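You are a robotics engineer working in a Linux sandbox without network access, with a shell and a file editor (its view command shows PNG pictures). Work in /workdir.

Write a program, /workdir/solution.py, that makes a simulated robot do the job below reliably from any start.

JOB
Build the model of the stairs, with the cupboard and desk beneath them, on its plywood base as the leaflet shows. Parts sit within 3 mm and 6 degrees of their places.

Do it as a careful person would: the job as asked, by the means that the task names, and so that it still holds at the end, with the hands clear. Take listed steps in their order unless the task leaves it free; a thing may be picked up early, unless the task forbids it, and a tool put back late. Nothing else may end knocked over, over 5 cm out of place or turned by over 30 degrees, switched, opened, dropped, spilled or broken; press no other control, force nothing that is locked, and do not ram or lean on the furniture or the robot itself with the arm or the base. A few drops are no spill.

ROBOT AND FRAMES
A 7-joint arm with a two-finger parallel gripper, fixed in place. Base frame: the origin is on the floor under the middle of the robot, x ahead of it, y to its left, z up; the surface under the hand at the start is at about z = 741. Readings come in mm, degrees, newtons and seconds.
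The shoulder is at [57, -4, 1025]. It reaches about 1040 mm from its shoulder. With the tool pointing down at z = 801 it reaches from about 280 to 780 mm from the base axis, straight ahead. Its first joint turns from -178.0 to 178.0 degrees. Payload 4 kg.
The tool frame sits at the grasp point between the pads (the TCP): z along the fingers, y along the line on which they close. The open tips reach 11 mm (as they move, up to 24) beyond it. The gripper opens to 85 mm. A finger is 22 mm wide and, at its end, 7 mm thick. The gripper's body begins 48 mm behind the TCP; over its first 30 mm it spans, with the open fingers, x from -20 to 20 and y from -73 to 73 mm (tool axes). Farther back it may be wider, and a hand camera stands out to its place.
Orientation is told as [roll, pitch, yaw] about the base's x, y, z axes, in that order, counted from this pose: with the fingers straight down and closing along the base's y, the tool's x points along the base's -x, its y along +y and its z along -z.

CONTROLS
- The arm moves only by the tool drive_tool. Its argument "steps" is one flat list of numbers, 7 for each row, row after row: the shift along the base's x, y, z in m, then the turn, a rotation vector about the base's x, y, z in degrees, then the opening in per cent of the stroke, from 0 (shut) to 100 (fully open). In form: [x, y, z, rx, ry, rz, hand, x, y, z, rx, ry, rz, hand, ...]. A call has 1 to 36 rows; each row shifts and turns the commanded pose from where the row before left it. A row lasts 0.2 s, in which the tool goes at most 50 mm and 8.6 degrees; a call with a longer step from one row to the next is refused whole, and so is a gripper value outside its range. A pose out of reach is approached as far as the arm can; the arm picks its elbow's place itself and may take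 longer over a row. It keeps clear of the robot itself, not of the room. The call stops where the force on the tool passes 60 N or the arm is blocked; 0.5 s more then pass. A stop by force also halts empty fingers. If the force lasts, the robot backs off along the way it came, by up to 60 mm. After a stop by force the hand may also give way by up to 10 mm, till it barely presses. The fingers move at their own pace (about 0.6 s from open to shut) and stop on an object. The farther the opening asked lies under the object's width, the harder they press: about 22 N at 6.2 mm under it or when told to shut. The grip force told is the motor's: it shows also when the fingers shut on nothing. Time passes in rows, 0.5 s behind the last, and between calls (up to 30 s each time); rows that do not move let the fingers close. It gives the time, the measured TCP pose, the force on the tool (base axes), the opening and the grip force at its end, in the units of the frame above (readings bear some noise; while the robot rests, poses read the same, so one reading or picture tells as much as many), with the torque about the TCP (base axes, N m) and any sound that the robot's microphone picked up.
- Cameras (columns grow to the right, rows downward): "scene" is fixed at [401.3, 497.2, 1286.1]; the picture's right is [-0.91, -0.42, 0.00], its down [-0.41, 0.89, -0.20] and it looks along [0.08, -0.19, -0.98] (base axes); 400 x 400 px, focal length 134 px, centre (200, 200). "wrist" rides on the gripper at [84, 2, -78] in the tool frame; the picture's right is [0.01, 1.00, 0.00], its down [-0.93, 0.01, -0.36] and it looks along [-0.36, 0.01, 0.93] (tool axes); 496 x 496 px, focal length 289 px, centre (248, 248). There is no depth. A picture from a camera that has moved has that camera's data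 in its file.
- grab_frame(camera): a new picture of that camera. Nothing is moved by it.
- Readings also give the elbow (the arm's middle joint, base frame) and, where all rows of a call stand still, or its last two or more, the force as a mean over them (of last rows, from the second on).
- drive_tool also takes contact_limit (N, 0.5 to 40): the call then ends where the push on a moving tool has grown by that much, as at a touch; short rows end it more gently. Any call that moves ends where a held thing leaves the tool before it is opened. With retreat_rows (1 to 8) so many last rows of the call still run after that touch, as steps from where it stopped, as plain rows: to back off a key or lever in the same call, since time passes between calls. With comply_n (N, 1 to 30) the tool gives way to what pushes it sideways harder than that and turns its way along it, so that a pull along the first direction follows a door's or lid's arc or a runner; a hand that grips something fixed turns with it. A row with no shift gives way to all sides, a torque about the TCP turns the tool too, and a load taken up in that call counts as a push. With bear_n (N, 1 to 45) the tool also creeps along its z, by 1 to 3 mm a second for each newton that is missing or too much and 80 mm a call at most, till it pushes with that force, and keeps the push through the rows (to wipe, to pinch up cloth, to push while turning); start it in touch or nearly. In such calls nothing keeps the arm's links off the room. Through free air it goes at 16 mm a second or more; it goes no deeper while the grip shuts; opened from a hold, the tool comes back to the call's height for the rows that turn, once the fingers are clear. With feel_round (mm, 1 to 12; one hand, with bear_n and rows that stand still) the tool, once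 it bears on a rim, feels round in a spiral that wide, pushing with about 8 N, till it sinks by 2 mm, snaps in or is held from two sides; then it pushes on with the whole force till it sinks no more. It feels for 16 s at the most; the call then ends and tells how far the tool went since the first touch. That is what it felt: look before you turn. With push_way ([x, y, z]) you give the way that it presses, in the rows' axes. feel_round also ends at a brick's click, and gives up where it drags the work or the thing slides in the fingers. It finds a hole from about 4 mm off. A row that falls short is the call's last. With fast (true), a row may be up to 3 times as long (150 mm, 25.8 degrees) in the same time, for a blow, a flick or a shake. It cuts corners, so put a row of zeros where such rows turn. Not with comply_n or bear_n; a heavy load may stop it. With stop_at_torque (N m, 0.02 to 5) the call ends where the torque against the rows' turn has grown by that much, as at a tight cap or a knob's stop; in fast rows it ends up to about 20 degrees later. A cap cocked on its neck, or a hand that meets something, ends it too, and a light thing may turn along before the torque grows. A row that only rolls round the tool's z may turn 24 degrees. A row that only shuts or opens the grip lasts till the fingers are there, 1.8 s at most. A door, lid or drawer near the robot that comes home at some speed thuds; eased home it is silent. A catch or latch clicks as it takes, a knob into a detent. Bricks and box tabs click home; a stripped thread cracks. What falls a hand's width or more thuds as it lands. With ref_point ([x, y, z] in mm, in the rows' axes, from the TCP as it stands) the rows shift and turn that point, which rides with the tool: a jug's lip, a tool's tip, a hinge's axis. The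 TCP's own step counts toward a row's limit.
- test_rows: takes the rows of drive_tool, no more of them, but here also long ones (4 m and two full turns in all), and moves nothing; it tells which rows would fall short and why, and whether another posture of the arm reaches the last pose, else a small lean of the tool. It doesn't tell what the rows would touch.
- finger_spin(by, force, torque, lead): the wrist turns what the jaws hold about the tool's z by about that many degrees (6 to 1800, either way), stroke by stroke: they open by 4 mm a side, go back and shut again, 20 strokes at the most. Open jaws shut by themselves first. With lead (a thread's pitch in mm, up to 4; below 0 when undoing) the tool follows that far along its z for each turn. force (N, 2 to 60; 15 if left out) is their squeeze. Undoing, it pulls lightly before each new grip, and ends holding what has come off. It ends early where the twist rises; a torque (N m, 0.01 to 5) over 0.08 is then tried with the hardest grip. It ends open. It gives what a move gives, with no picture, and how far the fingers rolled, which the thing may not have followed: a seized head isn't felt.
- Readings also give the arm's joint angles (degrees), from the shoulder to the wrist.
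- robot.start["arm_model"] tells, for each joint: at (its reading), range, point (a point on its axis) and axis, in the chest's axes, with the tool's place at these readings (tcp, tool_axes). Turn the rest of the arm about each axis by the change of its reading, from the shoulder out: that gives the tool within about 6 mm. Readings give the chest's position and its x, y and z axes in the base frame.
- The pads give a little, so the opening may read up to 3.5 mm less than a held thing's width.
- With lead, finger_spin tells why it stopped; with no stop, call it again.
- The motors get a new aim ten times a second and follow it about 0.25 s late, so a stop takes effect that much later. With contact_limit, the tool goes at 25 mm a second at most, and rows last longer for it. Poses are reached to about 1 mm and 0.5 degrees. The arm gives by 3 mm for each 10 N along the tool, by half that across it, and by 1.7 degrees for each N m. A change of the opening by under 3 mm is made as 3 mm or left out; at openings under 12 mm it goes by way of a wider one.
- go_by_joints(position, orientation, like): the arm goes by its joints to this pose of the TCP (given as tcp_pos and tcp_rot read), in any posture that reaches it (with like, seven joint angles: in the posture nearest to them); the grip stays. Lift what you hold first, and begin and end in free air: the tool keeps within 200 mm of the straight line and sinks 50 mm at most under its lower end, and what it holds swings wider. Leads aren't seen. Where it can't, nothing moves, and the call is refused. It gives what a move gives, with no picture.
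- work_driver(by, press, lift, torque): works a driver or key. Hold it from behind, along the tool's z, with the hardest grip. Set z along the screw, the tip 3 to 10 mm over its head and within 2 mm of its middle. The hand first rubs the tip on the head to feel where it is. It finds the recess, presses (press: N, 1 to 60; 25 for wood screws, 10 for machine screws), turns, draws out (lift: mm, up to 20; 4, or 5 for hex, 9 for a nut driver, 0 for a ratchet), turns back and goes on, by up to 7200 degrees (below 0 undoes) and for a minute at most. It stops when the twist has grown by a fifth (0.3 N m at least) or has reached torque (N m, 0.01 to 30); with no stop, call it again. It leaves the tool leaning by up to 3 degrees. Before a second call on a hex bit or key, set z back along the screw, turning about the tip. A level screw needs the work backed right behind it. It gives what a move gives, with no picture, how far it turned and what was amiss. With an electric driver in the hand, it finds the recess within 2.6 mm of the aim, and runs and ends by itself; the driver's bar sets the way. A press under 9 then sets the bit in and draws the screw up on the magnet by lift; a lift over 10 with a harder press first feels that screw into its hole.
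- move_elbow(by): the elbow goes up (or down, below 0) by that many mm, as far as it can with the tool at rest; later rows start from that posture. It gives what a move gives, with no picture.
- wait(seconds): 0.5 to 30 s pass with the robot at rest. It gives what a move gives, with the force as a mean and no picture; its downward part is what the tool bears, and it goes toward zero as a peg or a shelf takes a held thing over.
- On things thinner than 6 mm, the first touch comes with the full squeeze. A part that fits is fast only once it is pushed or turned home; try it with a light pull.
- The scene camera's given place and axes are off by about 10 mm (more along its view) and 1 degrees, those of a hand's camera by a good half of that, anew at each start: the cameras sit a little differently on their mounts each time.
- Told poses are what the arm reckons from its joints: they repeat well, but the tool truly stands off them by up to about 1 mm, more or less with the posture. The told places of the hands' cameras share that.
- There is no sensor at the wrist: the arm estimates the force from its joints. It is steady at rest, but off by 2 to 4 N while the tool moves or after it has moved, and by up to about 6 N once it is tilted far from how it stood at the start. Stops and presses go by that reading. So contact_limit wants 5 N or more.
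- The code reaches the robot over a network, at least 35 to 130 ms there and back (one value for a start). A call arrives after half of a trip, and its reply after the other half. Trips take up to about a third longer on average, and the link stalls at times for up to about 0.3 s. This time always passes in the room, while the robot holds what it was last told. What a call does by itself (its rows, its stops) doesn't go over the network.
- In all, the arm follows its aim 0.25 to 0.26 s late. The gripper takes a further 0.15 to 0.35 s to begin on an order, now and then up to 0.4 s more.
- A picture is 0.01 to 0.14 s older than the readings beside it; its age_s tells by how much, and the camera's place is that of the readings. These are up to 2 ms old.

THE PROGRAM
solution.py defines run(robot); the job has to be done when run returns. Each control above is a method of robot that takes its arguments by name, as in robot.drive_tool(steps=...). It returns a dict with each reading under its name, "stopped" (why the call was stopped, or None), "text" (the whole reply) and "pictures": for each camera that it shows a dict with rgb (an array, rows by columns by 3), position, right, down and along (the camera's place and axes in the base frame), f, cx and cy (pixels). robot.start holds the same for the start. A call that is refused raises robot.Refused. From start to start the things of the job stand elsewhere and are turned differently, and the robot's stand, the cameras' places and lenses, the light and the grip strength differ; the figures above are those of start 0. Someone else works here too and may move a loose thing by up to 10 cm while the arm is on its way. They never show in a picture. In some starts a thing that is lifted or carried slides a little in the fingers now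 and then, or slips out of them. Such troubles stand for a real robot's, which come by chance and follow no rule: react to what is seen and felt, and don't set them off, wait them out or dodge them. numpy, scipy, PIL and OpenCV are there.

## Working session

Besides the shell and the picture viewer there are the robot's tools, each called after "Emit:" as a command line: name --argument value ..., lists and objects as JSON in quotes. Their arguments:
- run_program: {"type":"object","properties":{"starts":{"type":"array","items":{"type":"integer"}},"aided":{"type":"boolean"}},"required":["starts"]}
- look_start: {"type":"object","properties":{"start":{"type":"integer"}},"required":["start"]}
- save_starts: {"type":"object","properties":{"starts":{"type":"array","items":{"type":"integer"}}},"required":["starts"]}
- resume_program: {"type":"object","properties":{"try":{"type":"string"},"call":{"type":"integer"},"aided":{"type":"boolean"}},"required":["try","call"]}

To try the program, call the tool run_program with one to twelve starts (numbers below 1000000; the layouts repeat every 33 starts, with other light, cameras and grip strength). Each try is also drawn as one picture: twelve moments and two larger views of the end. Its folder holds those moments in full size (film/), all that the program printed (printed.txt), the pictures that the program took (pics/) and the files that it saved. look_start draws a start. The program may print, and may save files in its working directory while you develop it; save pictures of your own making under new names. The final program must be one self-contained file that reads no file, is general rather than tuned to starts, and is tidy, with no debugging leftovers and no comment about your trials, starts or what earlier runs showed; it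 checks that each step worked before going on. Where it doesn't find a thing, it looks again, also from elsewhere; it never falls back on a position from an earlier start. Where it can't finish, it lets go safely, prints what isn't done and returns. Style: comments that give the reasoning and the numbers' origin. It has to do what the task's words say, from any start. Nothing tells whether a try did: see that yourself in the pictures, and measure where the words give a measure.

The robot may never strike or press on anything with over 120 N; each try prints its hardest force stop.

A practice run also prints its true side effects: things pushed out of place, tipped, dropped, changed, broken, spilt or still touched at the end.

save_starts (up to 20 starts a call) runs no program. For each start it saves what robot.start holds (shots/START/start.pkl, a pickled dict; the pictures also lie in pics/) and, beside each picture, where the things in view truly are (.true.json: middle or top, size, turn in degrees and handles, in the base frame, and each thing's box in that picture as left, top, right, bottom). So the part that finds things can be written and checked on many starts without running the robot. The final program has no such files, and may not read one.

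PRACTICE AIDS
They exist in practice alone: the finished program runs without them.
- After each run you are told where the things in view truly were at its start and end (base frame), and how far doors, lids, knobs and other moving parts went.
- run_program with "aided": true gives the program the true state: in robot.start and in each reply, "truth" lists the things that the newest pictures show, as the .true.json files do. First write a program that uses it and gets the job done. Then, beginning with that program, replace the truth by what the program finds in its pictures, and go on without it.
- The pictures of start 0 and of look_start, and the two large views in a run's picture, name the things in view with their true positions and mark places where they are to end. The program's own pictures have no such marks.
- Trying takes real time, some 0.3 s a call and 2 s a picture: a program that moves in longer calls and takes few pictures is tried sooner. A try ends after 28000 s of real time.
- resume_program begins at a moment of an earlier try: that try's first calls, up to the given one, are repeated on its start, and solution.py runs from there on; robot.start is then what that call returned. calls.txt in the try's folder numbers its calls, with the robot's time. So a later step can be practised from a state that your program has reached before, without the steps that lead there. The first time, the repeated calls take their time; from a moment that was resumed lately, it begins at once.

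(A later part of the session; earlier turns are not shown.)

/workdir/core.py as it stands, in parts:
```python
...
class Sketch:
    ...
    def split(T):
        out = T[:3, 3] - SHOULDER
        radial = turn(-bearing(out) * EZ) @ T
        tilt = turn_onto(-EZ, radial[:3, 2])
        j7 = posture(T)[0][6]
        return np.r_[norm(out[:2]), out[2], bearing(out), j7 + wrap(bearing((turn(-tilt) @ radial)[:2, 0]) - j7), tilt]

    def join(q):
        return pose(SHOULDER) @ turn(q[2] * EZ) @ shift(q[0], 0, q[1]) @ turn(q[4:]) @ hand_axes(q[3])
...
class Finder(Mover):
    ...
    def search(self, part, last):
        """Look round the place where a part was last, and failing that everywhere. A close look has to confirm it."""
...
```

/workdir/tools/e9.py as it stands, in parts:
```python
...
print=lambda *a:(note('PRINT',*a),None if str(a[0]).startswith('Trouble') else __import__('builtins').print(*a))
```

Emit:
run_program --starts '[26,53,54,55,56,57,58,59]' --aided true

```text
start 26: the program ran to its end; ended at 845 s after 309 calls; force stops 0; side effects: none; picture: runs/038_start26/film.png
truly, at the start (base frame, mm): model cupboard middle [49.0, 836.0, 770.0], turned -98.0 degrees; model desk leg middle [121.0, 478.0, 769.0], turned 4.0 degrees; model desk well middle [13.0, 731.0, 749.0], turned -53.0 degrees; model desk lid middle [-34.0, 614.0, 755.0], turned -46.0 degrees; wall string middle [175.0, 630.0, 826.0], turned 44.0 degrees; open string middle [137.0, 669.0, 824.0], turned 44.0 degrees; stair tread middle [431.0, 261.0, 755.0], turned 45.0 degrees; newel post middle [413.0, 159.0, 800.0], turned -46.0 degrees; stair tread middle [528.0, 175.0, 755.0], turned 45.0 degrees; baluster middle [469.0, 101.0, 794.0], turned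 -46.0 degrees; stair tread middle [495.0, 306.0, 755.0], turned 29.0 degrees; baluster middle [383.0, 189.0, 794.0], turned -46.0 degrees; stair tread middle [599.0, 221.0, 755.0], turned 57.0 degrees; baluster middle [351.0, 221.0, 794.0], turned -46.0 degrees; stair tread middle [554.0, 377.0, 755.0], turned 34.0 degrees; baluster middle [441.0, 130.0, 794.0], turned -46.0 degrees
truly, at the end (base frame, mm): model cupboard middle [336.0, 495.0, 788.0], turned -45.0 degrees; model desk leg middle [402.0, 427.0, 779.0], turned -46.0 degrees; model desk well middle [377.0, 452.0, 807.0], turned -46.0 degrees; model desk lid middle [375.0, 450.0, 809.0], turned -45.0 degrees; wall string middle [368.0, 519.0, 833.0], turned -46.0 degrees; open string middle [137.0, 546.0, 830.0], turned 12.0 degrees; stair tread middle [431.0, 261.0, 755.0], turned 45.0 degrees; newel post middle [413.0, 159.0, 800.0], turned -46.0 degrees; stair tread middle [528.0, 175.0, 755.0], turned 45.0 degrees; baluster middle [469.0, 101.0, 794.0], turned -46.0 degrees; stair tread middle [495.0, 306.0, 755.0], turned 29.0 degrees; baluster middle [383.0, 189.0, 794.0], turned -46.0 degrees; stair tread middle [599.0, 221.0, 755.0], turned 57.0 degrees; baluster middle [351.0, 221.0, 794.0], turned -46.0 degrees; stair tread middle [554.0, 377.0, 755.0], turned 34.0 degrees; baluster middle [441.0, 130.0, 794.0], turned -46.0 degrees
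Stopped: the desk well could not be fitted.
Not done; still to be fitted: desk well, open string, tread, tread, tread, tread, tread, tread, baluster, baluster, baluster, baluster, newel post, newel post, handrail.

start 53: the program ran to its end; ended at 1521 s after 702 calls; force stops 0; side effects: none; picture: runs/038_start53/film.png
truly, at the start (base frame, mm): model cupboard middle [320.0, 655.0, 764.0], turned 78.0 degrees; model desk leg middle [307.0, 347.0, 763.0], turned -74.0 degrees; model desk well middle [195.0, 579.0, 743.0], turned -9.0 degrees; model desk lid middle [148.0, 397.0, 742.0], turned 110.0 degrees; wall string middle [289.0, 490.0, 818.0], turned 24.0 degrees; open string middle [340.0, 441.0, 818.0], turned 32.0 degrees; stair tread middle [524.0, 10.0, 749.0], turned 30.0 degrees; newel post middle [428.0, 5.0, 795.0], turned -58.0 degrees; stair tread middle [603.0, -102.0, 749.0], turned 36.0 degrees; baluster middle [475.0, -69.0, 789.0], turned -58.0 degrees; stair tread middle [593.0, 74.0, 749.0], turned 18.0 degrees; baluster middle [497.0, -103.0, 789.0], turned -58.0 degrees; stair tread middle [659.0, -51.0, 749.0], turned 44.0 degrees; baluster middle [518.0, -136.0, 789.0], turned -58.0 degrees; stair tread middle [701.0, 171.0, 739.0], turned 50.0 degrees; baluster middle [539.0, -170.0, 789.0], turned -58.0 degrees
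truly, at the end (base frame, mm): model cupboard middle [470.0, 276.0, 782.0], turned -58.0 degrees; model desk leg middle [520.0, 196.0, 773.0], turned -57.0 degrees; model desk lid middle [500.0, 225.0, 803.0], turned -57.0 degrees; wall string middle [506.0, 292.0, 828.0], turned -58.0 degrees; open string middle [439.0, 249.0, 825.0], turned -57.0 degrees; stair tread middle [460.0, 290.0, 829.0], turned -58.0 degrees; newel post middle [384.0, 336.0, 817.0], turned 35.0 degrees; stair tread middle [418.0, 357.0, 777.0], turned -58.0 degrees; baluster middle [470.0, 201.0, 915.0], turned 0.0 degrees; stair tread middle [439.0, 323.0, 803.0], turned -58.0 degrees; baluster middle [405.0, 302.0, 837.0], turned -13.0 degrees; stair tread middle [504.0, 222.0, 881.0], turned -58.0 degrees; baluster middle [427.0, 268.0, 863.0], turned -13.0 degrees; stair tread middle [483.0, 256.0, 855.0], turned -58.0 degrees; baluster middle [449.0, 234.0, 889.0], turned 5.0 degrees; stair tread middle [525.0, 188.0, 907.0], turned -57.0 degrees
All parts are seen in their places.

start 54: the program ran to its end; ended at 1477 s after 695 calls; force stops 0; side effects: none; picture: runs/038_start54/film.png
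truly, at the start (base frame, mm): model cupboard middle [263.0, 726.0, 772.0], turned -60.0 degrees; model desk leg middle [162.0, 503.0, 771.0], turned -29.0 degrees; model desk well middle [81.0, 777.0, 751.0], turned 32.0 degrees; model desk lid middle [-89.0, 550.0, 755.0], turned -165.0 degrees; wall string middle [148.0, 587.0, 828.0], turned -129.0 degrees; open string middle [105.0, 622.0, 826.0], turned -129.0 degrees; stair tread middle [413.0, 254.0, 755.0], turned 48.0 degrees; newel post middle [372.0, 203.0, 802.0], turned -39.0 degrees; stair tread middle [565.0, 151.0, 757.0], turned 48.0 degrees; baluster middle [440.0, 148.0, 796.0], turned -39.0 degrees; stair tread middle [491.0, 295.0, 757.0], turned 34.0 degrees; baluster middle [472.0, 123.0, 796.0], turned -39.0 degrees; stair tread middle [591.0, 223.0, 757.0], turned 42.0 degrees; baluster middle [503.0, 98.0, 796.0], turned -39.0 degrees; stair tread middle [550.0, 393.0, 757.0], turned 64.0 degrees; baluster middle [534.0, 73.0, 796.0], turned -39.0 degrees
truly, at the end (base frame, mm): model cupboard middle [324.0, 472.0, 790.0], turned -38.0 degrees; model desk leg middle [397.0, 413.0, 781.0], turned 141.0 degrees; model desk lid middle [369.0, 433.0, 811.0], turned -39.0 degrees; wall string middle [354.0, 500.0, 835.0], turned -39.0 degrees; open string middle [303.0, 437.0, 833.0], turned -39.0 degrees; stair tread middle [405.0, 407.0, 915.0], turned -39.0 degrees; newel post middle [224.0, 501.0, 824.0], turned 36.0 degrees; stair tread middle [249.0, 533.0, 785.0], turned -39.0 degrees; baluster middle [349.0, 400.0, 922.0], turned 20.0 degrees; stair tread middle [280.0, 507.0, 811.0], turned -39.0 degrees; baluster middle [286.0, 451.0, 870.0], turned -7.0 degrees; stair tread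 middle [374.0, 432.0, 889.0], turned -39.0 degrees; baluster middle [317.0, 426.0, 896.0], turned 6.0 degrees; stair tread middle [342.0, 457.0, 863.0], turned -39.0 degrees; baluster middle [255.0, 476.0, 844.0], turned -1.0 degrees; stair tread middle [311.0, 482.0, 837.0], turned -39.0 degrees
All parts are seen in their places.

start 55: the program ran to its end; ended at 1373 s after 582 calls; force stops 0; side effects: none; picture: runs/038_start55/film.png
truly, at the start (base frame, mm): model cupboard middle [622.0, 331.0, 774.0], turned 80.0 degrees; model desk leg middle [351.0, 87.0, 773.0], turned -87.0 degrees; model desk well middle [515.0, 259.0, 753.0], turned -14.0 degrees; model desk lid middle [355.0, 261.0, 760.0], turned -108.0 degrees; wall string middle [511.0, 108.0, 831.0], turned -7.0 degrees; open string middle [517.0, 163.0, 828.0], turned -7.0 degrees; stair tread middle [392.0, -344.0, 759.0], turned -4.0 degrees; stair tread middle [359.0, -470.0, 759.0], turned -5.0 degrees; stair tread middle [456.0, -337.0, 759.0], turned -7.0 degrees; stair tread middle [426.0, -461.0, 759.0], turned 1.0 degrees; baluster middle [302.0, -285.0, 799.0], turned -97.0 degrees; stair tread middle [546.0, -342.0, 759.0], turned -17.0 degrees; stair tread middle [646.0, -459.0, 749.0], turned 10.0 degrees; newel post middle [286.0, -412.0, 805.0], turned -97.0 degrees; handrail middle [345.0, -75.0, 764.0], turned -120.0 degrees; stair model leaflet middle [752.0, -157.0, 879.0], turned -93.0 degrees
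truly, at the end (base frame, mm): model cupboard middle [505.0, -102.0, 793.0], turned -97.0 degrees; model desk leg middle [494.0, -195.0, 784.0], turned -97.0 degrees; model desk lid middle [495.0, -160.0, 814.0], turned -97.0 degrees; wall string middle [544.0, -112.0, 838.0], turned -97.0 degrees; open string middle [465.0, -103.0, 836.0], turned -97.0 degrees; stair tread middle [508.0, -86.0, 840.0], turned -97.0 degrees; stair tread middle [503.0, -126.0, 866.0], turned -96.0 degrees; baluster middle [468.0, -81.0, 873.0], turned -37.0 degrees; stair tread middle [517.0, -7.0, 788.0], turned -97.0 degrees; baluster middle [473.0, -42.0, 847.0], turned -52.0 degrees; stair tread middle [497.0, -165.0, 892.0], turned -97.0 degrees; baluster middle [428.0, -169.0, 751.0], turned -6.0 degrees; stair tread middle [512.0, -46.0, 814.0], turned -97.0 degrees; baluster middle [463.0, -122.0, 899.0], turned -129.0 degrees; stair tread middle [492.0, -205.0, 918.0], turned -97.0 degrees; newel post middle [286.0, -412.0, 805.0], turned -97.0 degrees
Stopped: the baluster could not be fitted.
Not done; still to be fitted: baluster, newel post, newel post, handrail.

start 56: the program ran to its end; ended at 1507 s after 727 calls; force stops 0; side effects: none; picture: runs/038_start56/film.png
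truly, at the start (base frame, mm): model cupboard middle [236.0, 778.0, 761.0], turned 4.0 degrees; model desk leg middle [227.0, 443.0, 760.0], turned -69.0 degrees; model desk well middle [156.0, 670.0, 740.0], turned -74.0 degrees; model desk lid middle [20.0, 633.0, 736.0], turned -177.0 degrees; wall string middle [255.0, 606.0, 818.0], turned 44.0 degrees; open string middle [293.0, 566.0, 815.0], turned 44.0 degrees; stair tread middle [549.0, 190.0, 746.0], turned 52.0 degrees; newel post middle [611.0, 6.0, 791.0], turned -46.0 degrees; stair tread middle [678.0, 88.0, 746.0], turned 45.0 degrees; baluster middle [498.0, 123.0, 785.0], turned -46.0 degrees; stair tread middle [621.0, 261.0, 746.0], turned 56.0 degrees; baluster middle [466.0, 156.0, 785.0], turned -46.0 degrees; stair tread middle [703.0, 163.0, 746.0], turned 41.0 degrees; stair tread middle [738.0, 372.0, 736.0], turned 25.0 degrees; stair tread middle [816.0, 277.0, 736.0], turned 56.0 degrees; newel post middle [527.0, 93.0, 791.0], turned -46.0 degrees
truly, at the end (base frame, mm): model cupboard middle [453.0, 429.0, 779.0], turned -46.0 degrees; model desk leg middle [518.0, 362.0, 770.0], turned -46.0 degrees; model desk lid middle [491.0, 385.0, 800.0], turned -46.0 degrees; wall string middle [486.0, 453.0, 825.0], turned -46.0 degrees; open string middle [428.0, 397.0, 822.0], turned -46.0 degrees; stair tread middle [386.0, 499.0, 774.0], turned -46.0 degrees; newel post middle [496.0, 327.0, 944.0], turned 3.0 degrees; stair tread middle [442.0, 441.0, 826.0], turned -46.0 degrees; baluster middle [468.0, 356.0, 911.0], turned 14.0 degrees; stair tread middle [414.0, 470.0, 800.0], turned -46.0 degrees; baluster middle [385.0, 442.0, 833.0], turned -16.0 degrees; stair tread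 middle [470.0, 412.0, 852.0], turned -46.0 degrees; baluster middle [413.0, 413.0, 859.0], turned 13.0 degrees; stair tread middle [525.0, 355.0, 904.0], turned 134.0 degrees; baluster middle [440.0, 385.0, 885.0], turned 6.0 degrees; stair tread middle [497.0, 384.0, 878.0], turned -46.0 degrees
All parts are seen in their places.

start 57: the program ran to its end; ended at 1354 s after 669 calls; force stops 0; side effects: none; picture: runs/038_start57/film.png
truly, at the start (base frame, mm): model cupboard middle [699.0, 383.0, 761.0], turned -180.0 degrees; model desk leg middle [361.0, 310.0, 760.0], turned -105.0 degrees; model desk well middle [407.0, 568.0, 740.0], turned 160.0 degrees; model desk lid middle [384.0, 424.0, 745.0], turned 15.0 degrees; wall string middle [533.0, 342.0, 818.0], turned -6.0 degrees; open string middle [527.0, 287.0, 815.0], turned -6.0 degrees; stair tread middle [395.0, -152.0, 746.0], turned -3.0 degrees; newel post middle [316.0, -197.0, 791.0], turned -96.0 degrees; stair tread middle [381.0, -284.0, 746.0], turned -4.0 degrees; baluster middle [304.0, -316.0, 785.0], turned -96.0 degrees; stair tread middle [497.0, -147.0, 746.0], turned -7.0 degrees; baluster middle [325.0, -109.0, 785.0], turned -96.0 degrees; stair tread middle [447.0, -275.0, 746.0], turned -7.0 degrees; baluster middle [308.0, -277.0, 785.0], turned -96.0 degrees; stair tread middle [609.0, -161.0, 741.0], turned -9.0 degrees; baluster middle [321.0, -155.0, 785.0], turned -96.0 degrees
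truly, at the end (base frame, mm): model cupboard middle [526.0, 77.0, 779.0], turned -96.0 degrees; model desk leg middle [516.0, -17.0, 770.0], turned -96.0 degrees; model desk well middle [520.0, 18.0, 798.0], turned 84.0 degrees; model desk lid middle [517.0, 18.0, 800.0], turned -96.0 degrees; wall string middle [565.0, 67.0, 825.0], turned -96.0 degrees; open string middle [485.0, 75.0, 822.0], turned -96.0 degrees; stair tread middle [527.0, 93.0, 826.0], turned -96.0 degrees; newel post middle [476.0, -22.0, 943.0], turned -67.0 degrees; stair tread middle [515.0, -26.0, 904.0], turned -96.0 degrees; baluster middle [492.0, 137.0, 833.0], turned -45.0 degrees; stair tread middle [523.0, 53.0, 852.0], turned -96.0 degrees; baluster middle [483.0, 58.0, 885.0], turned -85.0 degrees; stair tread middle [519.0, 14.0, 878.0], turned -96.0 degrees; baluster middle [488.0, 97.0, 859.0], turned -36.0 degrees; stair tread middle [532.0, 133.0, 800.0], turned -96.0 degrees; baluster middle [480.0, 18.0, 911.0], turned -40.0 degrees
All parts are seen in their places.

start 58: the program ran to its end; ended at 1713 s after 776 calls; force stops 0; side effects: none; picture: runs/038_start58/film.png
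truly, at the start (base frame, mm): model cupboard middle [720.0, 333.0, 776.0], turned 25.0 degrees; model desk leg middle [286.0, 161.0, 775.0], turned -94.0 degrees; model desk well middle [577.0, 338.0, 755.0], turned -97.0 degrees; model desk lid middle [286.0, 311.0, 760.0], turned -95.0 degrees; wall string middle [470.0, 161.0, 833.0], turned -179.0 degrees; open string middle [453.0, 230.0, 827.0], turned -171.0 degrees; stair tread middle [387.0, -271.0, 761.0], turned -7.0 degrees; newel post middle [320.0, -303.0, 807.0], turned -89.0 degrees; stair tread middle [385.0, -456.0, 758.0], turned 0.0 degrees; baluster middle [321.0, -345.0, 801.0], turned -89.0 degrees; stair tread middle [469.0, -284.0, 761.0], turned -7.0 degrees; baluster middle [322.0, -385.0, 801.0], turned -89.0 degrees; stair tread middle [468.0, -412.0, 761.0], turned 14.0 degrees; baluster middle [319.0, -257.0, 801.0], turned -89.0 degrees; stair tread middle [554.0, -268.0, 761.0], turned 23.0 degrees; stair tread middle [650.0, -426.0, 751.0], turned -2.0 degrees
truly, at the end (base frame, mm): model cupboard middle [494.0, -47.0, 794.0], turned -89.0 degrees; model desk leg middle [497.0, -142.0, 785.0], turned 91.0 degrees; model desk well middle [496.0, -106.0, 813.0], turned -89.0 degrees; model desk lid middle [493.0, -106.0, 815.0], turned -89.0 degrees; wall string middle [535.0, -52.0, 840.0], turned -89.0 degrees; open string middle [455.0, -54.0, 837.0], turned -89.0 degrees; stair tread middle [495.0, -111.0, 893.0], turned -88.0 degrees; newel post middle [453.0, 48.0, 829.0], turned 16.0 degrees; stair tread middle [495.0, -71.0, 867.0], turned 91.0 degrees; baluster middle [456.0, -112.0, 927.0], turned -29.0 degrees; stair tread middle [493.0, 49.0, 789.0], turned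 91.0 degrees; baluster middle [455.0, -72.0, 901.0], turned -32.0 degrees; stair tread middle [493.0, 9.0, 815.0], turned -89.0 degrees; baluster middle [453.0, 8.0, 849.0], turned -44.0 degrees; stair tread middle [494.0, -31.0, 841.0], turned 91.0 degrees; baluster middle [454.0, -32.0, 875.0], turned -29.0 degrees
All parts are seen in their places.

start 59: the program ran to its end; ended at 1814 s after 839 calls; force stops 0; side effects: none; picture: runs/038_start59/film.png
truly, at the start (base frame, mm): model cupboard middle [49.0, 836.0, 770.0], turned -98.0 degrees; model desk leg middle [121.0, 478.0, 769.0], turned 4.0 degrees; model desk well middle [13.0, 731.0, 749.0], turned -53.0 degrees; model desk lid middle [-34.0, 614.0, 755.0], turned -46.0 degrees; wall string middle [175.0, 630.0, 826.0], turned 44.0 degrees; open string middle [137.0, 669.0, 824.0], turned 44.0 degrees; stair tread middle [431.0, 261.0, 755.0], turned 45.0 degrees; newel post middle [413.0, 159.0, 800.0], turned -46.0 degrees; stair tread middle [528.0, 175.0, 755.0], turned 45.0 degrees; baluster middle [469.0, 101.0, 794.0], turned -46.0 degrees; stair tread middle [495.0, 306.0, 755.0], turned 29.0 degrees; baluster middle [383.0, 189.0, 794.0], turned -46.0 degrees; stair tread middle [599.0, 221.0, 755.0], turned 57.0 degrees; baluster middle [351.0, 221.0, 794.0], turned -46.0 degrees; stair tread middle [554.0, 377.0, 755.0], turned 34.0 degrees; baluster middle [441.0, 130.0, 794.0], turned -46.0 degrees
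truly, at the end (base frame, mm): model cupboard middle [336.0, 495.0, 788.0], turned -46.0 degrees; model desk leg middle [401.0, 427.0, 779.0], turned -46.0 degrees; model desk lid middle [375.0, 450.0, 809.0], turned -46.0 degrees; wall string middle [368.0, 518.0, 833.0], turned -46.0 degrees; open string middle [311.0, 463.0, 831.0], turned -46.0 degrees; stair tread middle [324.0, 506.0, 835.0], turned -45.0 degrees; newel post middle [240.0, 535.0, 822.0], turned 31.0 degrees; stair tread middle [268.0, 563.0, 783.0], turned -46.0 degrees; baluster middle [296.0, 478.0, 868.0], turned 9.0 degrees; stair tread middle [296.0, 535.0, 809.0], turned -46.0 degrees; baluster middle [352.0, 421.0, 920.0], turned 2.0 degrees; stair tread middle [380.0, 449.0, 887.0], turned -45.0 degrees; baluster middle [268.0, 507.0, 842.0], turned -32.0 degrees; stair tread middle [352.0, 478.0, 861.0], turned -46.0 degrees; baluster middle [323.0, 450.0, 894.0], turned 7.0 degrees; stair tread middle [408.0, 421.0, 913.0], turned -46.0 degrees
All parts are seen in their places.
```

```bash
cd /workdir; rm -rf runs/*/pics; cat > tools/sl3.py <<'E'
import sys,glob,re,numpy as np
rows=[]
for f in sorted(sum([glob.glob(f'/workdir/runs/{r}*/notes.txt') for r in sys.argv[2:]],[])):
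    L=open(f).read().split('\n')
    idx=[k for k,l in enumerate(L) if l.startswith('pick')]+[len(L)]
    for a,b in zip(idx,idx[1:]):
        name=re.match(r'pick ([a-z ]+) ',L[a]).group(1)
        st=[l for l in L[a:b] if l.startswith('STAGED')]
        if not st or not re.search(sys.argv[1],name): continue
        d=float(st[0].split()[1]);ev=[]
        for l in L[a:b]:
            if l.startswith(' held'):
                v=np.array(re.search(r'\((.*)\)',l).group(1).replace('|','').split(),float)
                ev.append(f"{v[0]:.0f},{v[2]:.0f}/{v[4]:.0f}")
        out=[l.split()[0] for l in L[a:b] if l.startswith((' down',' push',' felt',' SET',' FELT'))]+[l[8:45].replace('the '+name,'') for l in L[a:b] if l.startswith('TROUBLE')][:2]
        rows.append((name,d,f.split('/')[3][9:],ev[:3],out))
for r in sorted(rows): print(r[0][:9],f'{r[1]:.0f}',r[2],' '.join(r[3]),'|',' '.join(r[4])[:80])
E
python3 tools/sl3.py 'balu|newel' 038; grep -h WARNING runs/038*/notes.txt | sort | uniq -c
```

```text
baluster 3 57 0,3/-0 -0,-0/0 -0,-0/0 | down
baluster 3 59 1,3/0 0,0/0 0,0/0 | down
baluster 4 53 1,3/-0 0,-0/0 0,-0/0 | down
baluster 4 56 1,4/-0 0,0/0 0,0/0 | down
baluster 4 58 1,3/-1 0,0/0 0,0/0 | down
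baluster 4 59 0,6/1 -0,-0/-0 -0,-0/-0 | down
baluster 5 59 0,6/1 0,-0/0 0,1/-0 | down STAGED put back
baluster 5 59 1,6/1 0,-0/0 0,0/0 | down
baluster 5 54 1,4/-2 0,0/0 0,0/0 | down
baluster 6 55 1,4/-1 0,0/0 |  slipped out of the finge
baluster 6 56 1,6/-0 -0,-0/0 -0,-0/1 | down
baluster 6 54 1,4/-2 0,0/0 0,0/0 | down
baluster 6 53 0,7/0 -0,-0/0 0,0/-0 | down
baluster 7 57 0,6/-1 -0,-0/0 -0,-0/0 | down
baluster 7 59 1,7/0 0,0/-0 0,0/0 | down
baluster 7 58 0,6/-1 0,-0/0 0,0/0 | down
baluster 8 53 0,6/-0 -0,-0/-0 -0,0/-0 | down STAGED put back
baluster 8 55 1,7/-0 0,0/-0 |  slipped out of the finge
baluster 8 58 0,9/-0 -0,-0/-0 -0,-0/0 | down
baluster 9 54 -0,9/-0 0,-0/0 0,-0/-0 | down
baluster 9 57 0,9/0 0,-0/0 0,0/-0 | down
baluster 9 53 -0,9/-0 -0,-0/-0 -0,-0/-0 | down
baluster 10 55 0,10/-0 0,0/0 0,0/0 | down
baluster 10 56 0,12/0 0,-0/0 0,-0/0 | down
baluster 10 57 0,9/0 0,0/0 0,-0/0 | down
baluster 10 53 1,10/-0 0,0/0 0,0/-0 | down
baluster 10 54 0,10/-1 0,0/0 0,0/0 | down
baluster 11 56 -0,11/0 -0,-0/0 -0,-0/0 | down
baluster 11 58 -0,12/-0 -0,-0/0 -0,-0/0 | down
baluster 13 59 -0,15/0 | SET  slid in the fingers
baluster 14 57 1,13/-0 | SET  slid in the fingers
baluster 14 54 -0,15/-0 | SET  slid in the fingers
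baluster 17 57 2,14/-1 | SET  slid in the fingers
baluster 17 58 3,15/-2 | SET  slid in the fingers
baluster 18 59 3,15/-1 | SET  slid in the fingers
baluster 18 54 2,15/-1 | SET  slid in the fingers
baluster 18 53 1,16/-1 | SET  slid in the fingers
baluster 18 56 3,16/-0 | SET  slid in the fingers
baluster 18 55 3,14/-2 | SET  slid in the fingers
baluster 19 59  |  slipped out of the finge
baluster 19 56 3,16/-2 | SET  slid in the fingers
baluster 20 57 3,16/-2 | SET  slid in the fingers
newel pos 4 59 1,4/0 -0,0/-0 -0,0/0 | down
newel pos 4 53 -0,3/-0 -0,0/-0 -0,0/0 | down
newel pos 4 53 0,4/-0 -0,0/-0 -0,3/0 | down
newel pos 4 56 1,4/-0 -0,0/0 0,0/0 | down
newel pos 5 57 0,4/0 -0,0/-0 -0,0/0 | down
newel pos 5 56 0,6/0 -0,-0/-0 0,0/-0 | down
newel pos 9 59 0,9/0 -0,0/-0 -0,0/0 | down
newel pos 9 58 0,10/-0 -0,0/-0 -0,0/0 | down
newel pos 10 58 0,9/0 -0,0/-0 -0,0/-0 | down
newel pos 10 54 -1,11/-0 -0,-0/-0 -0,-0/-0 | down
newel pos 11 54 -0,9/-0 -0,0/-0 -0,0/-0 | down
newel pos 11 57 -1,11/0 -0,0/0 -0,-0/0 | down
newel pos 12 59 -0,14/1 | SET  slid in the fingers
newel pos 13 56 0,12/0 | SET  slid in the fingers
newel pos 13 56 1,13/0 | SET  slid in the fingers
newel pos 14 54 -1,15/-0 | SET  slid in the fingers
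newel pos 17 53 1,16/-0 | SET  slid in the fingers
newel pos 17 59 3,15/-0 | SET  slid in the fingers
newel pos 18 58 1,17/-1 | SET  slid in the fingers
newel pos 19 58 2,17/-1 | SET  slid in the fingers
```

```bash
cd /workdir; python3 tools/sl3.py 'cup|desk|string|tread|rail' 038; cd tools; python3 chk.py 038
```

```text
cupboard 3 58 -1,3/-0 -0,0/-0 -0,0/-0 | down
desk leg 8 53 1,8/-4 -0,-0/-0 0,-0/0 | down
desk leg 10 26 -1,11/-0 -0,-0/0 0,-0/1 | down
desk lid 4 59  |  slipped out of the finge
desk lid 10 26  |  slipped out of the finge
desk well 5 59 -1,5/-0 -1,5/-4 -0,-0/0 | down
desk well 7 26 -2,6/0 -0,2/-2 -0,0/-0 | down push
handrail 4 56 -2,2/-0 -0,0/0 -0,0/0 | down
handrail 4 59 1,4/-0 0,0/-0 | down
handrail 5 58 -3,5/0 -0,0/-0 -0,-0/0 | down
handrail 7 53 -5,4/-0 -0,0/0 -0,0/0 | down
handrail 7 54 -8,9/-0 | SET  slid in the fingers
handrail 9 57 -6,7/0 -0,0/0 -0,0/0 | down
open stri 4 58 -0,5/-0 0,0/0 0,0/0 | down
open stri 6 55 -0,5/-0 -0,-0/0 -0,-0/0 | down
open stri 16 53 0,16/-0 -0,0/0 -0,0/0 | down
open stri 17 57 -0,16/0 0,0/-0 0,0/-0 | down
tread 4 54 -1,4/-0 -0,0/-0 -0,0/0 | down
tread 4 58  |  slipped out of the fingers
tread 4 53 1,4/-0 0,0/-0 -0,0/-0 | down
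tread 5 56 0,4/-0 -0,0/-0 -0,0/-0 | down
tread 5 59 2,4/-0 -0,0/0 -0,0/0 | down
tread 5 57 -1,6/0 -0,0/-0 -0,0/-0 | down
tread 6 55 -0,5/-1 -1,3/4 -0,-0/-0 | down
wall stri 14 56 -0,14/1 0,-0/-0 0,-0/-0 | down
wall stri 15 59 -0,14/0 -0,0/0 -0,-0/-0 | down
038_start26 worst 1.3 string4 tilt 0 tread9 turn 0.7 sk lid3 unlisted string5 tread6 tread7 tread8
038_start53 worst 1.2 sk lid3 tilt 0 tread9 turn 0.6 tread9 unlisted ndrail18
038_start54 worst 1.2 string4 tilt 0 tread9 turn 0.9 pboard0 unlisted tread8 l post17 ndrail18
038_start55 worst 1.3 string4 tilt 0 tread9 turn 1.0 tread9 unlisted luster15 l post16 l post17 ndrail18
038_start56 worst 0.9 sk lid3 tilt 0 tread9 turn 0.1 tread9 unlisted ndrail18
038_start57 worst 1.0 luster14 tilt 0 tread9 turn 0.0 tread9 unlisted tread6 l post16 ndrail18
038_start58 worst 1.0 tread10 tilt 0 tread9 turn 0.7 tread10 unlisted ndrail18
038_start59 worst 1.1 string4 tilt 0 tread9 turn 0.5 tread9 unlisted tread11 l post17 ndrail18
```

```bash
cd /workdir; f=runs/038_start55/notes.txt; n=$(grep -n "^pick baluster" $f | head -1 | cut -d: -f1); tail -n +$n $f | grep -v "^REVIEW\|PRINT" | cut -c1-190 | head -120
```

```text
pick baluster 0.95 0.00 0.48 0.48 25 25 (0.0 0.0 92.9 | 180.0 0.0 180.0)
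 remeasure 94 0.69 (408.3 -179.5 -12.4 | 0.1 -0.2 -150.0)
 remeasure 95 0.71 (408.5 -179.9 -12.6 | 0.1 -0.2 -150.0)
 at (-0.2 -0.5 -0.5 | 0.2 0.2 -0.1) [-1.2 -1.3  1. ]
 shut 9.20 (-0.2 -0.4 -0.5 | 0.2 0.2 -0.1) [-1.2 -1.3  1.1] 30.30 3.52
STAGED 18.38 26.55 8.80
 held 96 0.72 49 (2.7 -0.0 14.5 | -0.2 -1.5 -0.0) 8.80 TRUE [-1.2  1.7 -2.4] foot -2.9 tilt 0
 SET BACK (0.0 0.0 0.2 | 0.0 -0.2 -0.0)
TROUBLE the baluster slid in the fingers
== checkpoint 12t1 call 336 t 645.80 real 872
 stage 0.71
 hunt [97, 98, 99] 0.71 (408.7 -179.2 5.5 | 0.1 -0.1 160.5)
 stage 0.74
 hunt [100, 101, 102] 0.74 (408.8 -179.7 5.6 | -0.0 0.2 55.1)
pick baluster 0.95 0.00 0.48 0.48 25 25 (0.0 0.0 92.9 | 180.0 0.0 0.0)
 remeasure 103 0.78 (246.5 -179.5 -12.3 | 0.2 0.1 45.0)
 remeasure 104 0.70 (246.6 -179.7 -12.1 | 0.1 0.1 45.0)
 at (-0.3 0.5 0.1 | 0.1 0.2 0.0) [-0.6 -0.3  1.1]
 shut 9.20 (-0.2 0.6 0.3 | 0.1 0.2 0.0) [-0.7 -0.3  1.1] 32.50 3.52
STAGED 10.02 27.28 8.80
 held 105 0.63 53 (0.3 -0.0 9.5 | -0.2 -0.4 -0.0) 8.80 TRUE [-0.5  0.3  0.7] foot 0.2 tilt 0
 HIGHER -2.00 20.00
 held 106 0.59 53 (0.1 -0.1 0.0 | -0.1 0.1 -0.0) 8.80 TRUE [-0.6  0.4 -0.4] foot 0.1 tilt 0
 way [ 247 -179   62] [-42 -87  82] [-42 -87 122] [-62 -40 116]
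 held 107 0.65 53 (0.1 -0.0 0.1 | 0.0 0.0 -0.0) 8.80 TRUE [-0.7 -0.2  0.3] foot -0.2 tilt 0
 sight 107 0.73 598 (0.5 -0.3 0.2 | 0.0 0.0 -0.0)
 swung 0.82 81 [-0.36 -0.02]
 hover (0.1 -0.1 19.8 | -0.1 0.0 0.1) [-0.8  0.8  1.1]
 held 108 0.66 53 (0.2 -0.0 0.1 | 0.0 -0.0 0.0) 8.80 TRUE [-0.5  0.3 -0. ] foot 0.5 tilt 0
 sight 108 0.74 543 (0.5 -0.0 0.3 | 0.0 0.0 -0.0)
 swung 0.83 76 [-0.37 -0.04]
 hover (-0.0 -0.5 19.9 | -0.2 0.1 0.1) [-0.7  0.9  1.1]
 down (-0.1 -0.3 0.6 | -0.3 0.1 0.1) [-0.8  0.8  2.7] True
 sight 109 0.73 614 (0.1 -0.1 0.1 | 0.0 0.0 -0.1)
INSPECT baluster 0.71 (-0.2 0.2 0.1 | -0.1 0.1 -0.0) TRUE [ 0.8 -0.1  0.6] foot 1.1 tilt 0
== checkpoint 13 call 376 t 731.20 real 988
pick baluster 0.96 0.00 0.48 0.48 25 25 (0.0 0.0 92.9 | 180.0 0.0 180.0)
 remeasure 110 0.66 (200.7 -180.4 -12.9 | 0.1 -0.2 -135.0)
 remeasure 111 0.68 (200.6 -179.9 -12.5 | 0.0 -0.1 -135.0)
 at (0.3 -0.4 0.4 | -0.1 0.1 0.2) [-0.3 -0.6  2. ]
 shut 9.20 (0.3 -0.3 0.3 | -0.1 0.1 0.2) [-0.4 -0.5  1.9] 29.80 3.52
STAGED 7.87 27.29 8.80
 held 112 0.64 53 (0.8 -0.1 7.0 | -0.5 -0.1 -0.0) 8.80 TRUE [-0.6  0.1 -1.2] foot -0.7 tilt 1
 HIGHER 0.87 22.87
 held 113 0.58 53 (0.0 -0.1 0.1 | -0.1 -0.2 -0.0) 8.80 TRUE [-0.3 -0.   0.1] foot -0.4 tilt 1
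 way [ 201 -179   64] [-41 -70 144] [-22 -40 142]
  [394] drive_tool stopped in row 6: the held thing left the tool; the commanded pose is now the measured one [-19, 17, 10, 110, -4, 52, 4]
TROUBLE the baluster slipped out of the fingers
== checkpoint 13t1 call 394 t 763.50 real 1020
 stage 0.82
 hunt [114, 115, 116] 0.82 (117.3 -69.4 6.0 | 91.0 -50.2 -91.4)
 stage 0.77
 hunt [117, 118, 119] 0.77 (117.0 -69.5 5.7 | 91.4 -61.1 -92.0)
LEAN 0 0.68 0.33 0.34 0.35 0.34
pick baluster 0.98 0.00 0.49 0.48 25 25 (0.0 0.0 92.9 | 180.0 0.0 0.0)
 remeasure 124 0.69 (409.0 -179.7 -12.4 | -0.3 0.3 25.1)
 remeasure 125 0.72 (408.8 -179.7 -12.4 | -0.1 0.3 25.1)
 at (-0.1 0.4 0.0 | 0.0 -0.2 -0.1) [-1.1 -0.5  1.4]
 shut 9.20 (-0.1 0.3 -0.4 | 0.0 -0.2 -0.1) [-1.1 -0.7  1.3] 29.10 3.52
STAGED 5.61 26.62 8.80
 held 126 0.62 50 (1.0 -0.0 3.6 | -0.2 -0.8 0.0) 8.80 TRUE [-0.5  1.  -1.1] foot -1.5 tilt 0
 HIGHER 3.74 25.74
 held 127 0.58 51 (0.0 -0.1 0.1 | -0.1 0.0 -0.0) 8.80 TRUE [-0.7  1.2 -1.1] foot -1.6 tilt 0
 way [ 410 -179   67] [ 385 -134   67] [ 112 -120   67] [-33 -73 147] [-22 -40 142]
  [435] drive_tool stopped in row 10: the held thing left the tool; the commanded pose is now the measured one [-26, 30, 28, 101, -17, 51, 16]
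TROUBLE the baluster slipped out of the fingers
== checkpoint 13t3 call 435 t 863.70 real 1125
 stage 0.85
 hunt [128, 129, 130] 0.85 (275.6 -105.7 15.9 | 90.4 -23.2 -119.2)
  [445] move_elbow  [-32, 31, 23, 102, -20, 48, -97]
 stage 0.88
 hunt [131, 132, 133] 0.88 (275.8 -105.7 15.7 | -90.5 -7.2 61.1)
LEAN 0 0.68 0.33 0.34 0.35 0.34
pick baluster 1.49 0.00 0.75 0.73 25 25 (0.0 0.0 92.9 | 180.0 0.0 180.0)
 remeasure 138 0.67 (288.3 -179.5 -12.7 | -0.0 -0.2 -150.0)
 remeasure 139 0.63 (288.4 -179.9 -12.8 | 0.0 -0.2 -150.0)
 at (0.1 0.1 -0.2 | 0.0 -0.0 -0.2) [-1.1 -0.8  2. ]
 shut 9.20 (0.1 0.1 -0.6 | 0.0 -0.0 0.3) [-1.1 -0.9  2. ] 31.60 3.52
 held 140 0.53 51 (-0.1 -0.0 -0.2 | -0.1 0.2 0.0) 9.20 TRUE [-0.5  0.3  0.4] foot 0.9 tilt 0
 way [ 288 -180   58] [ 102 -134   78] [-36 -72 138] [-22 -40 142]
 held 141 0.65 51 (-0.1 -0.0 -0.2 | 0.0 0.1 0.0) 9.20 TRUE [-0.1  0.4  0.5] foot 1.0 tilt 0
 sight 141 0.71 693 (0.3 -0.0 0.2 | 0.1 -0.0 -0.1)
 swung 0.84 82 [0.3  0.04]
 hover (0.5 -0.2 20.5 | -0.1 -0.1 -0.1) [-1.7 -1.   1.6]
 held 142 0.65 51 (-0.1 -0.1 -0.3 | 0.1 0.1 0.0) 9.20 TRUE [ 0.5 -0.2  0.4] foot 0.9 tilt 0
 sight 142 0.70 653 (0.1 -0.2 0.2 | 0.0 -0.0 -0.2)
 swung 0.82 75 [ 0.32 -0.03]
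 hover (0.5 -0.1 20.6 | -0.0 0.0 -0.0) [-1.8 -1.   1.5]
 down (-0.2 0.3 0.1 | -0.0 0.0 -0.0) [-2.2  0.   3.1] True
 sight 143 0.70 682 (0.2 -0.1 0.2 | 0.0 -0.0 -0.2)
INSPECT baluster 0.73 (-0.2 0.2 0.1 | -0.3 0.1 -0.0) TRUE [ 0.7 -0.3  0.5] foot 1.0 tilt 0
== checkpoint 14 call 480 t 972.60 real 1233
pick baluster 20.59 3.50 6.67 10.42 25 15 (-22.6 0.0 71.5 | 0.0 -70.0 180.0)
 remeasure 144 0.87 (275.7 -106.1 -2.5 | 93.3 82.2 -115.9)
 remeasure 145 0.88 (275.6 -105.8 -2.5 | 93.5 82.2 -115.7)
 at (-0.7 -0.3 0.7 | 0.2 0.0 -0.1) [-1.6  0.1  3.8]
 shut 9.20 (-0.6 -0.2 0.2 | 0.2 0.0 -0.1) [-1.9 -0.5  3.1] 30.60 3.52
 held 146 0.80 61 (-0.3 -0.1 -0.3 | -0.0 -0.3 0.1) 9.20 TRUE [ 0.3 -0.9  0.1] foot -1.9 tilt 90
 way [234 -83  22] [103 -78 125] [ 18 -82 159] [ 18 -47 168]
 held 147 0.71 63 (-3.7 -0.0 2.3 | -0.1 0.3 0.2) 9.20 TRUE [-4.2 -1.3  1.8] foot 1.3 tilt 2
 sight 147 0.57 14 (-0.5 1.9 0.2 | 0.0 -0.0 0.1)
 swung 0.49 5 [0.22 0.03]
 hover (-0.1 0.2 21.0 | 0.0 0.1 0.2) [-2.3  2.3  3.4]
 held 148 0.73 62 (0.1 0.1 -0.0 | -0.1 -0.3 0.1) 9.20 TRUE [-3.7 -1.1  1.9] foot 1.4 tilt 2
 sight 148 0.57 23 (0.3 2.5 0.3 | 0.0 -0.0 0.2)
 swung 0.71 1 [-3.54  0.11]
 hover (-3.8 -0.9 20.0 | -0.2 0.0 0.1) [-2.3  1.3  3.2]
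 down (-0.1 -0.5 -1.6 | 0.4 -0.1 -0.1) [-2.2  1.8  4.4] True
 sight 149 0.59 126 (0.3 1.7 0.6 | 0.0 -0.0 0.1)
INSPECT baluster 0.73 (-0.1 0.3 -0.5 | -0.2 0.1 -0.0) TRUE [-1.3 -1.3  0.1] foot 0.6 tilt 0
== checkpoint 15 call 503 t 1031.90 real 1306
TROUBLE the baluster lies where the hand cannot take it
== checkpoint 15t1 call 503 t 1031.90 real 1358
  [512] move_elbow  [-31, 20, -30, 96, 15, 67, 71]
 stage 0.75
 hunt [150, 151, 152] 0.75 (117.0 -69.3 5.3 | -91.2 -65.7 90.3)
 stage 0.80
 hunt [153, 154, 155] 0.80 (117.4 -69.3 5.9 | -91.3 -56.3 90.4)
  [528] move_elbow  [-56, 39, 16, 95, -45, 81, -33]
LEAN 0 0.66 0.27 0.28 0.28 0.27
```

```bash
cd /workdir; f=runs/038_start26/notes.txt; n=$(grep -n "^pick open" $f | head -1 | cut -d: -f1); tail -n +$n $f | grep -v "PRINT" | cut -c1-190 | head -50
```

```text
pick open string 2.49 0.00 1.77 0.72 28 28 (24.0 0.0 105.9 | 180.0 0.0 180.0)
 remeasure 59 0.82 (-270.0 -20.2 -14.9 | 0.1 0.1 90.0)
 remeasure 60 0.92 (-270.1 -20.3 -15.0 | 0.1 0.0 90.0)
 at (-0.5 0.2 0.2 | -0.2 -0.0 0.3) [-1.1 -0.3  0.6]
 shut 11.90 (-0.4 0.0 0.4 | 0.4 -0.3 0.3) [-0.9 -0.4 -0.6] 45.30 7.25
 held 61 0.65 109 (4.3 -0.2 19.3 | 0.4 -2.7 0.0) 9.70 TRUE [ 0.9  1.  -2.4] foot 4.1 tilt 0
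 HIGHER -0.20 0.04
 held 62 0.66 107 (-0.1 -0.1 0.2 | -0.1 0.1 0.0) 9.70 TRUE [ 0.6  1.1 -2.9] foot 3.3 tilt 0
 HIGHER 0.56 11.83
 held 63 0.66 108 (-0.1 -0.1 0.2 | -0.2 0.2 0.0) 9.70 TRUE [ 0.4  0.5 -2.1] foot 4.1 tilt 0
 way [-270  -24   92] [-184 -105  112] [ -87 -144  112] [ -5 -75 113] [  0 -40  95]
  [212] drive_tool stopped in row 7: the held thing left the tool; the commanded pose is now the measured one [72, 40, -12, 72, 7, 67, 105]
TROUBLE the open string slipped out of the fingers
== checkpoint 5t1 call 212 t 420.90 real 606
 stage 0.83
 hunt [64, 65, 66] 0.83 (-178.2 -100.6 9.4 | 0.0 -4.7 57.4)
 stage 0.81
 hunt [67, 68, 69] 0.81 (-178.1 -100.6 9.2 | 0.0 -4.6 57.4)
LEAN 0 0.65 0.26 0.29 0.21 0.20
REVIEW cupboard 0.71 634 (0.2 0.6 0.7 | -0.5 -0.2 0.4) 70
REVIEW desk leg 0.73 119 (0.2 0.6 0.0 | 0.1 -0.1 0.2) 70
REVIEW desk well 0.45 214 (0.1 -0.1 2.4 | -0.6 -0.9 -1.0) 70
 doubt 0.59 (-0.2 0.7 17.5 | 179.4 0.1 0.0)
REVIEW desk lid 0.63 414 (-0.2 -0.0 1.0 | 0.6 0.2 0.4) 70
REVIEW wall string 0.65 815 (-0.2 0.8 0.3 | 0.0 0.0 0.0) 70
== checkpoint 2b call 236 t 499.50 real 699
TROUBLE the desk well lies where the hand cannot take it
== checkpoint 2t2 call 236 t 499.50 real 737
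  [243] move_elbow  [85, 43, -16, 58, 15, 81, 61]
 stage 0.82
 hunt [74, 75, 76] 0.82 (-178.5 -100.8 9.2 | 0.0 -4.6 57.4)
 stage 0.82
 hunt [77, 78, 79] 0.82 (-178.3 -100.8 9.3 | 0.0 -4.6 57.4)
LEAN 0 0.65 0.26 0.30 0.22 0.20
REVIEW cupboard 0.72 604 (0.2 0.5 0.4 | -0.6 0.2 0.3) 80
REVIEW desk leg 0.66 141 (0.0 0.6 -1.0 | 0.1 0.2 0.1) 80
REVIEW desk lid 0.61 370 (-0.2 -0.3 0.9 | 0.7 0.2 0.4) 80
REVIEW wall string 0.65 817 (-0.3 0.7 0.1 | 0.1 0.1 0.0) 80
TROUBLE the desk well lies where the hand cannot take it
== checkpoint 2t9 call 260 t 607.40 real 900
  [267] move_elbow  [86, 43, -14, 57, 13, 81, 62]
 stage 0.81
 hunt [84, 85, 86] 0.81 (-178.4 -100.5 9.1 | 0.1 -4.7 57.4)
 stage 0.82
 hunt [87, 88, 89] 0.82 (-178.2 -100.8 9.1 | 0.0 -4.6 57.4)
LEAN 0 0.65 0.25 0.29 0.23 0.20
REVIEW cupboard 0.71 600 (0.3 0.4 0.4 | -0.6 0.1 0.3) 90
REVIEW desk leg 0.69 140 (0.1 0.5 -0.9 | 0.1 0.2 0.1) 90
REVIEW desk lid 0.60 378 (-0.2 -0.2 0.9 | 0.6 0.1 0.2) 90
REVIEW wall string 0.65 817 (-0.3 0.5 0.2 | 0.1 0.1 0.0) 90
```

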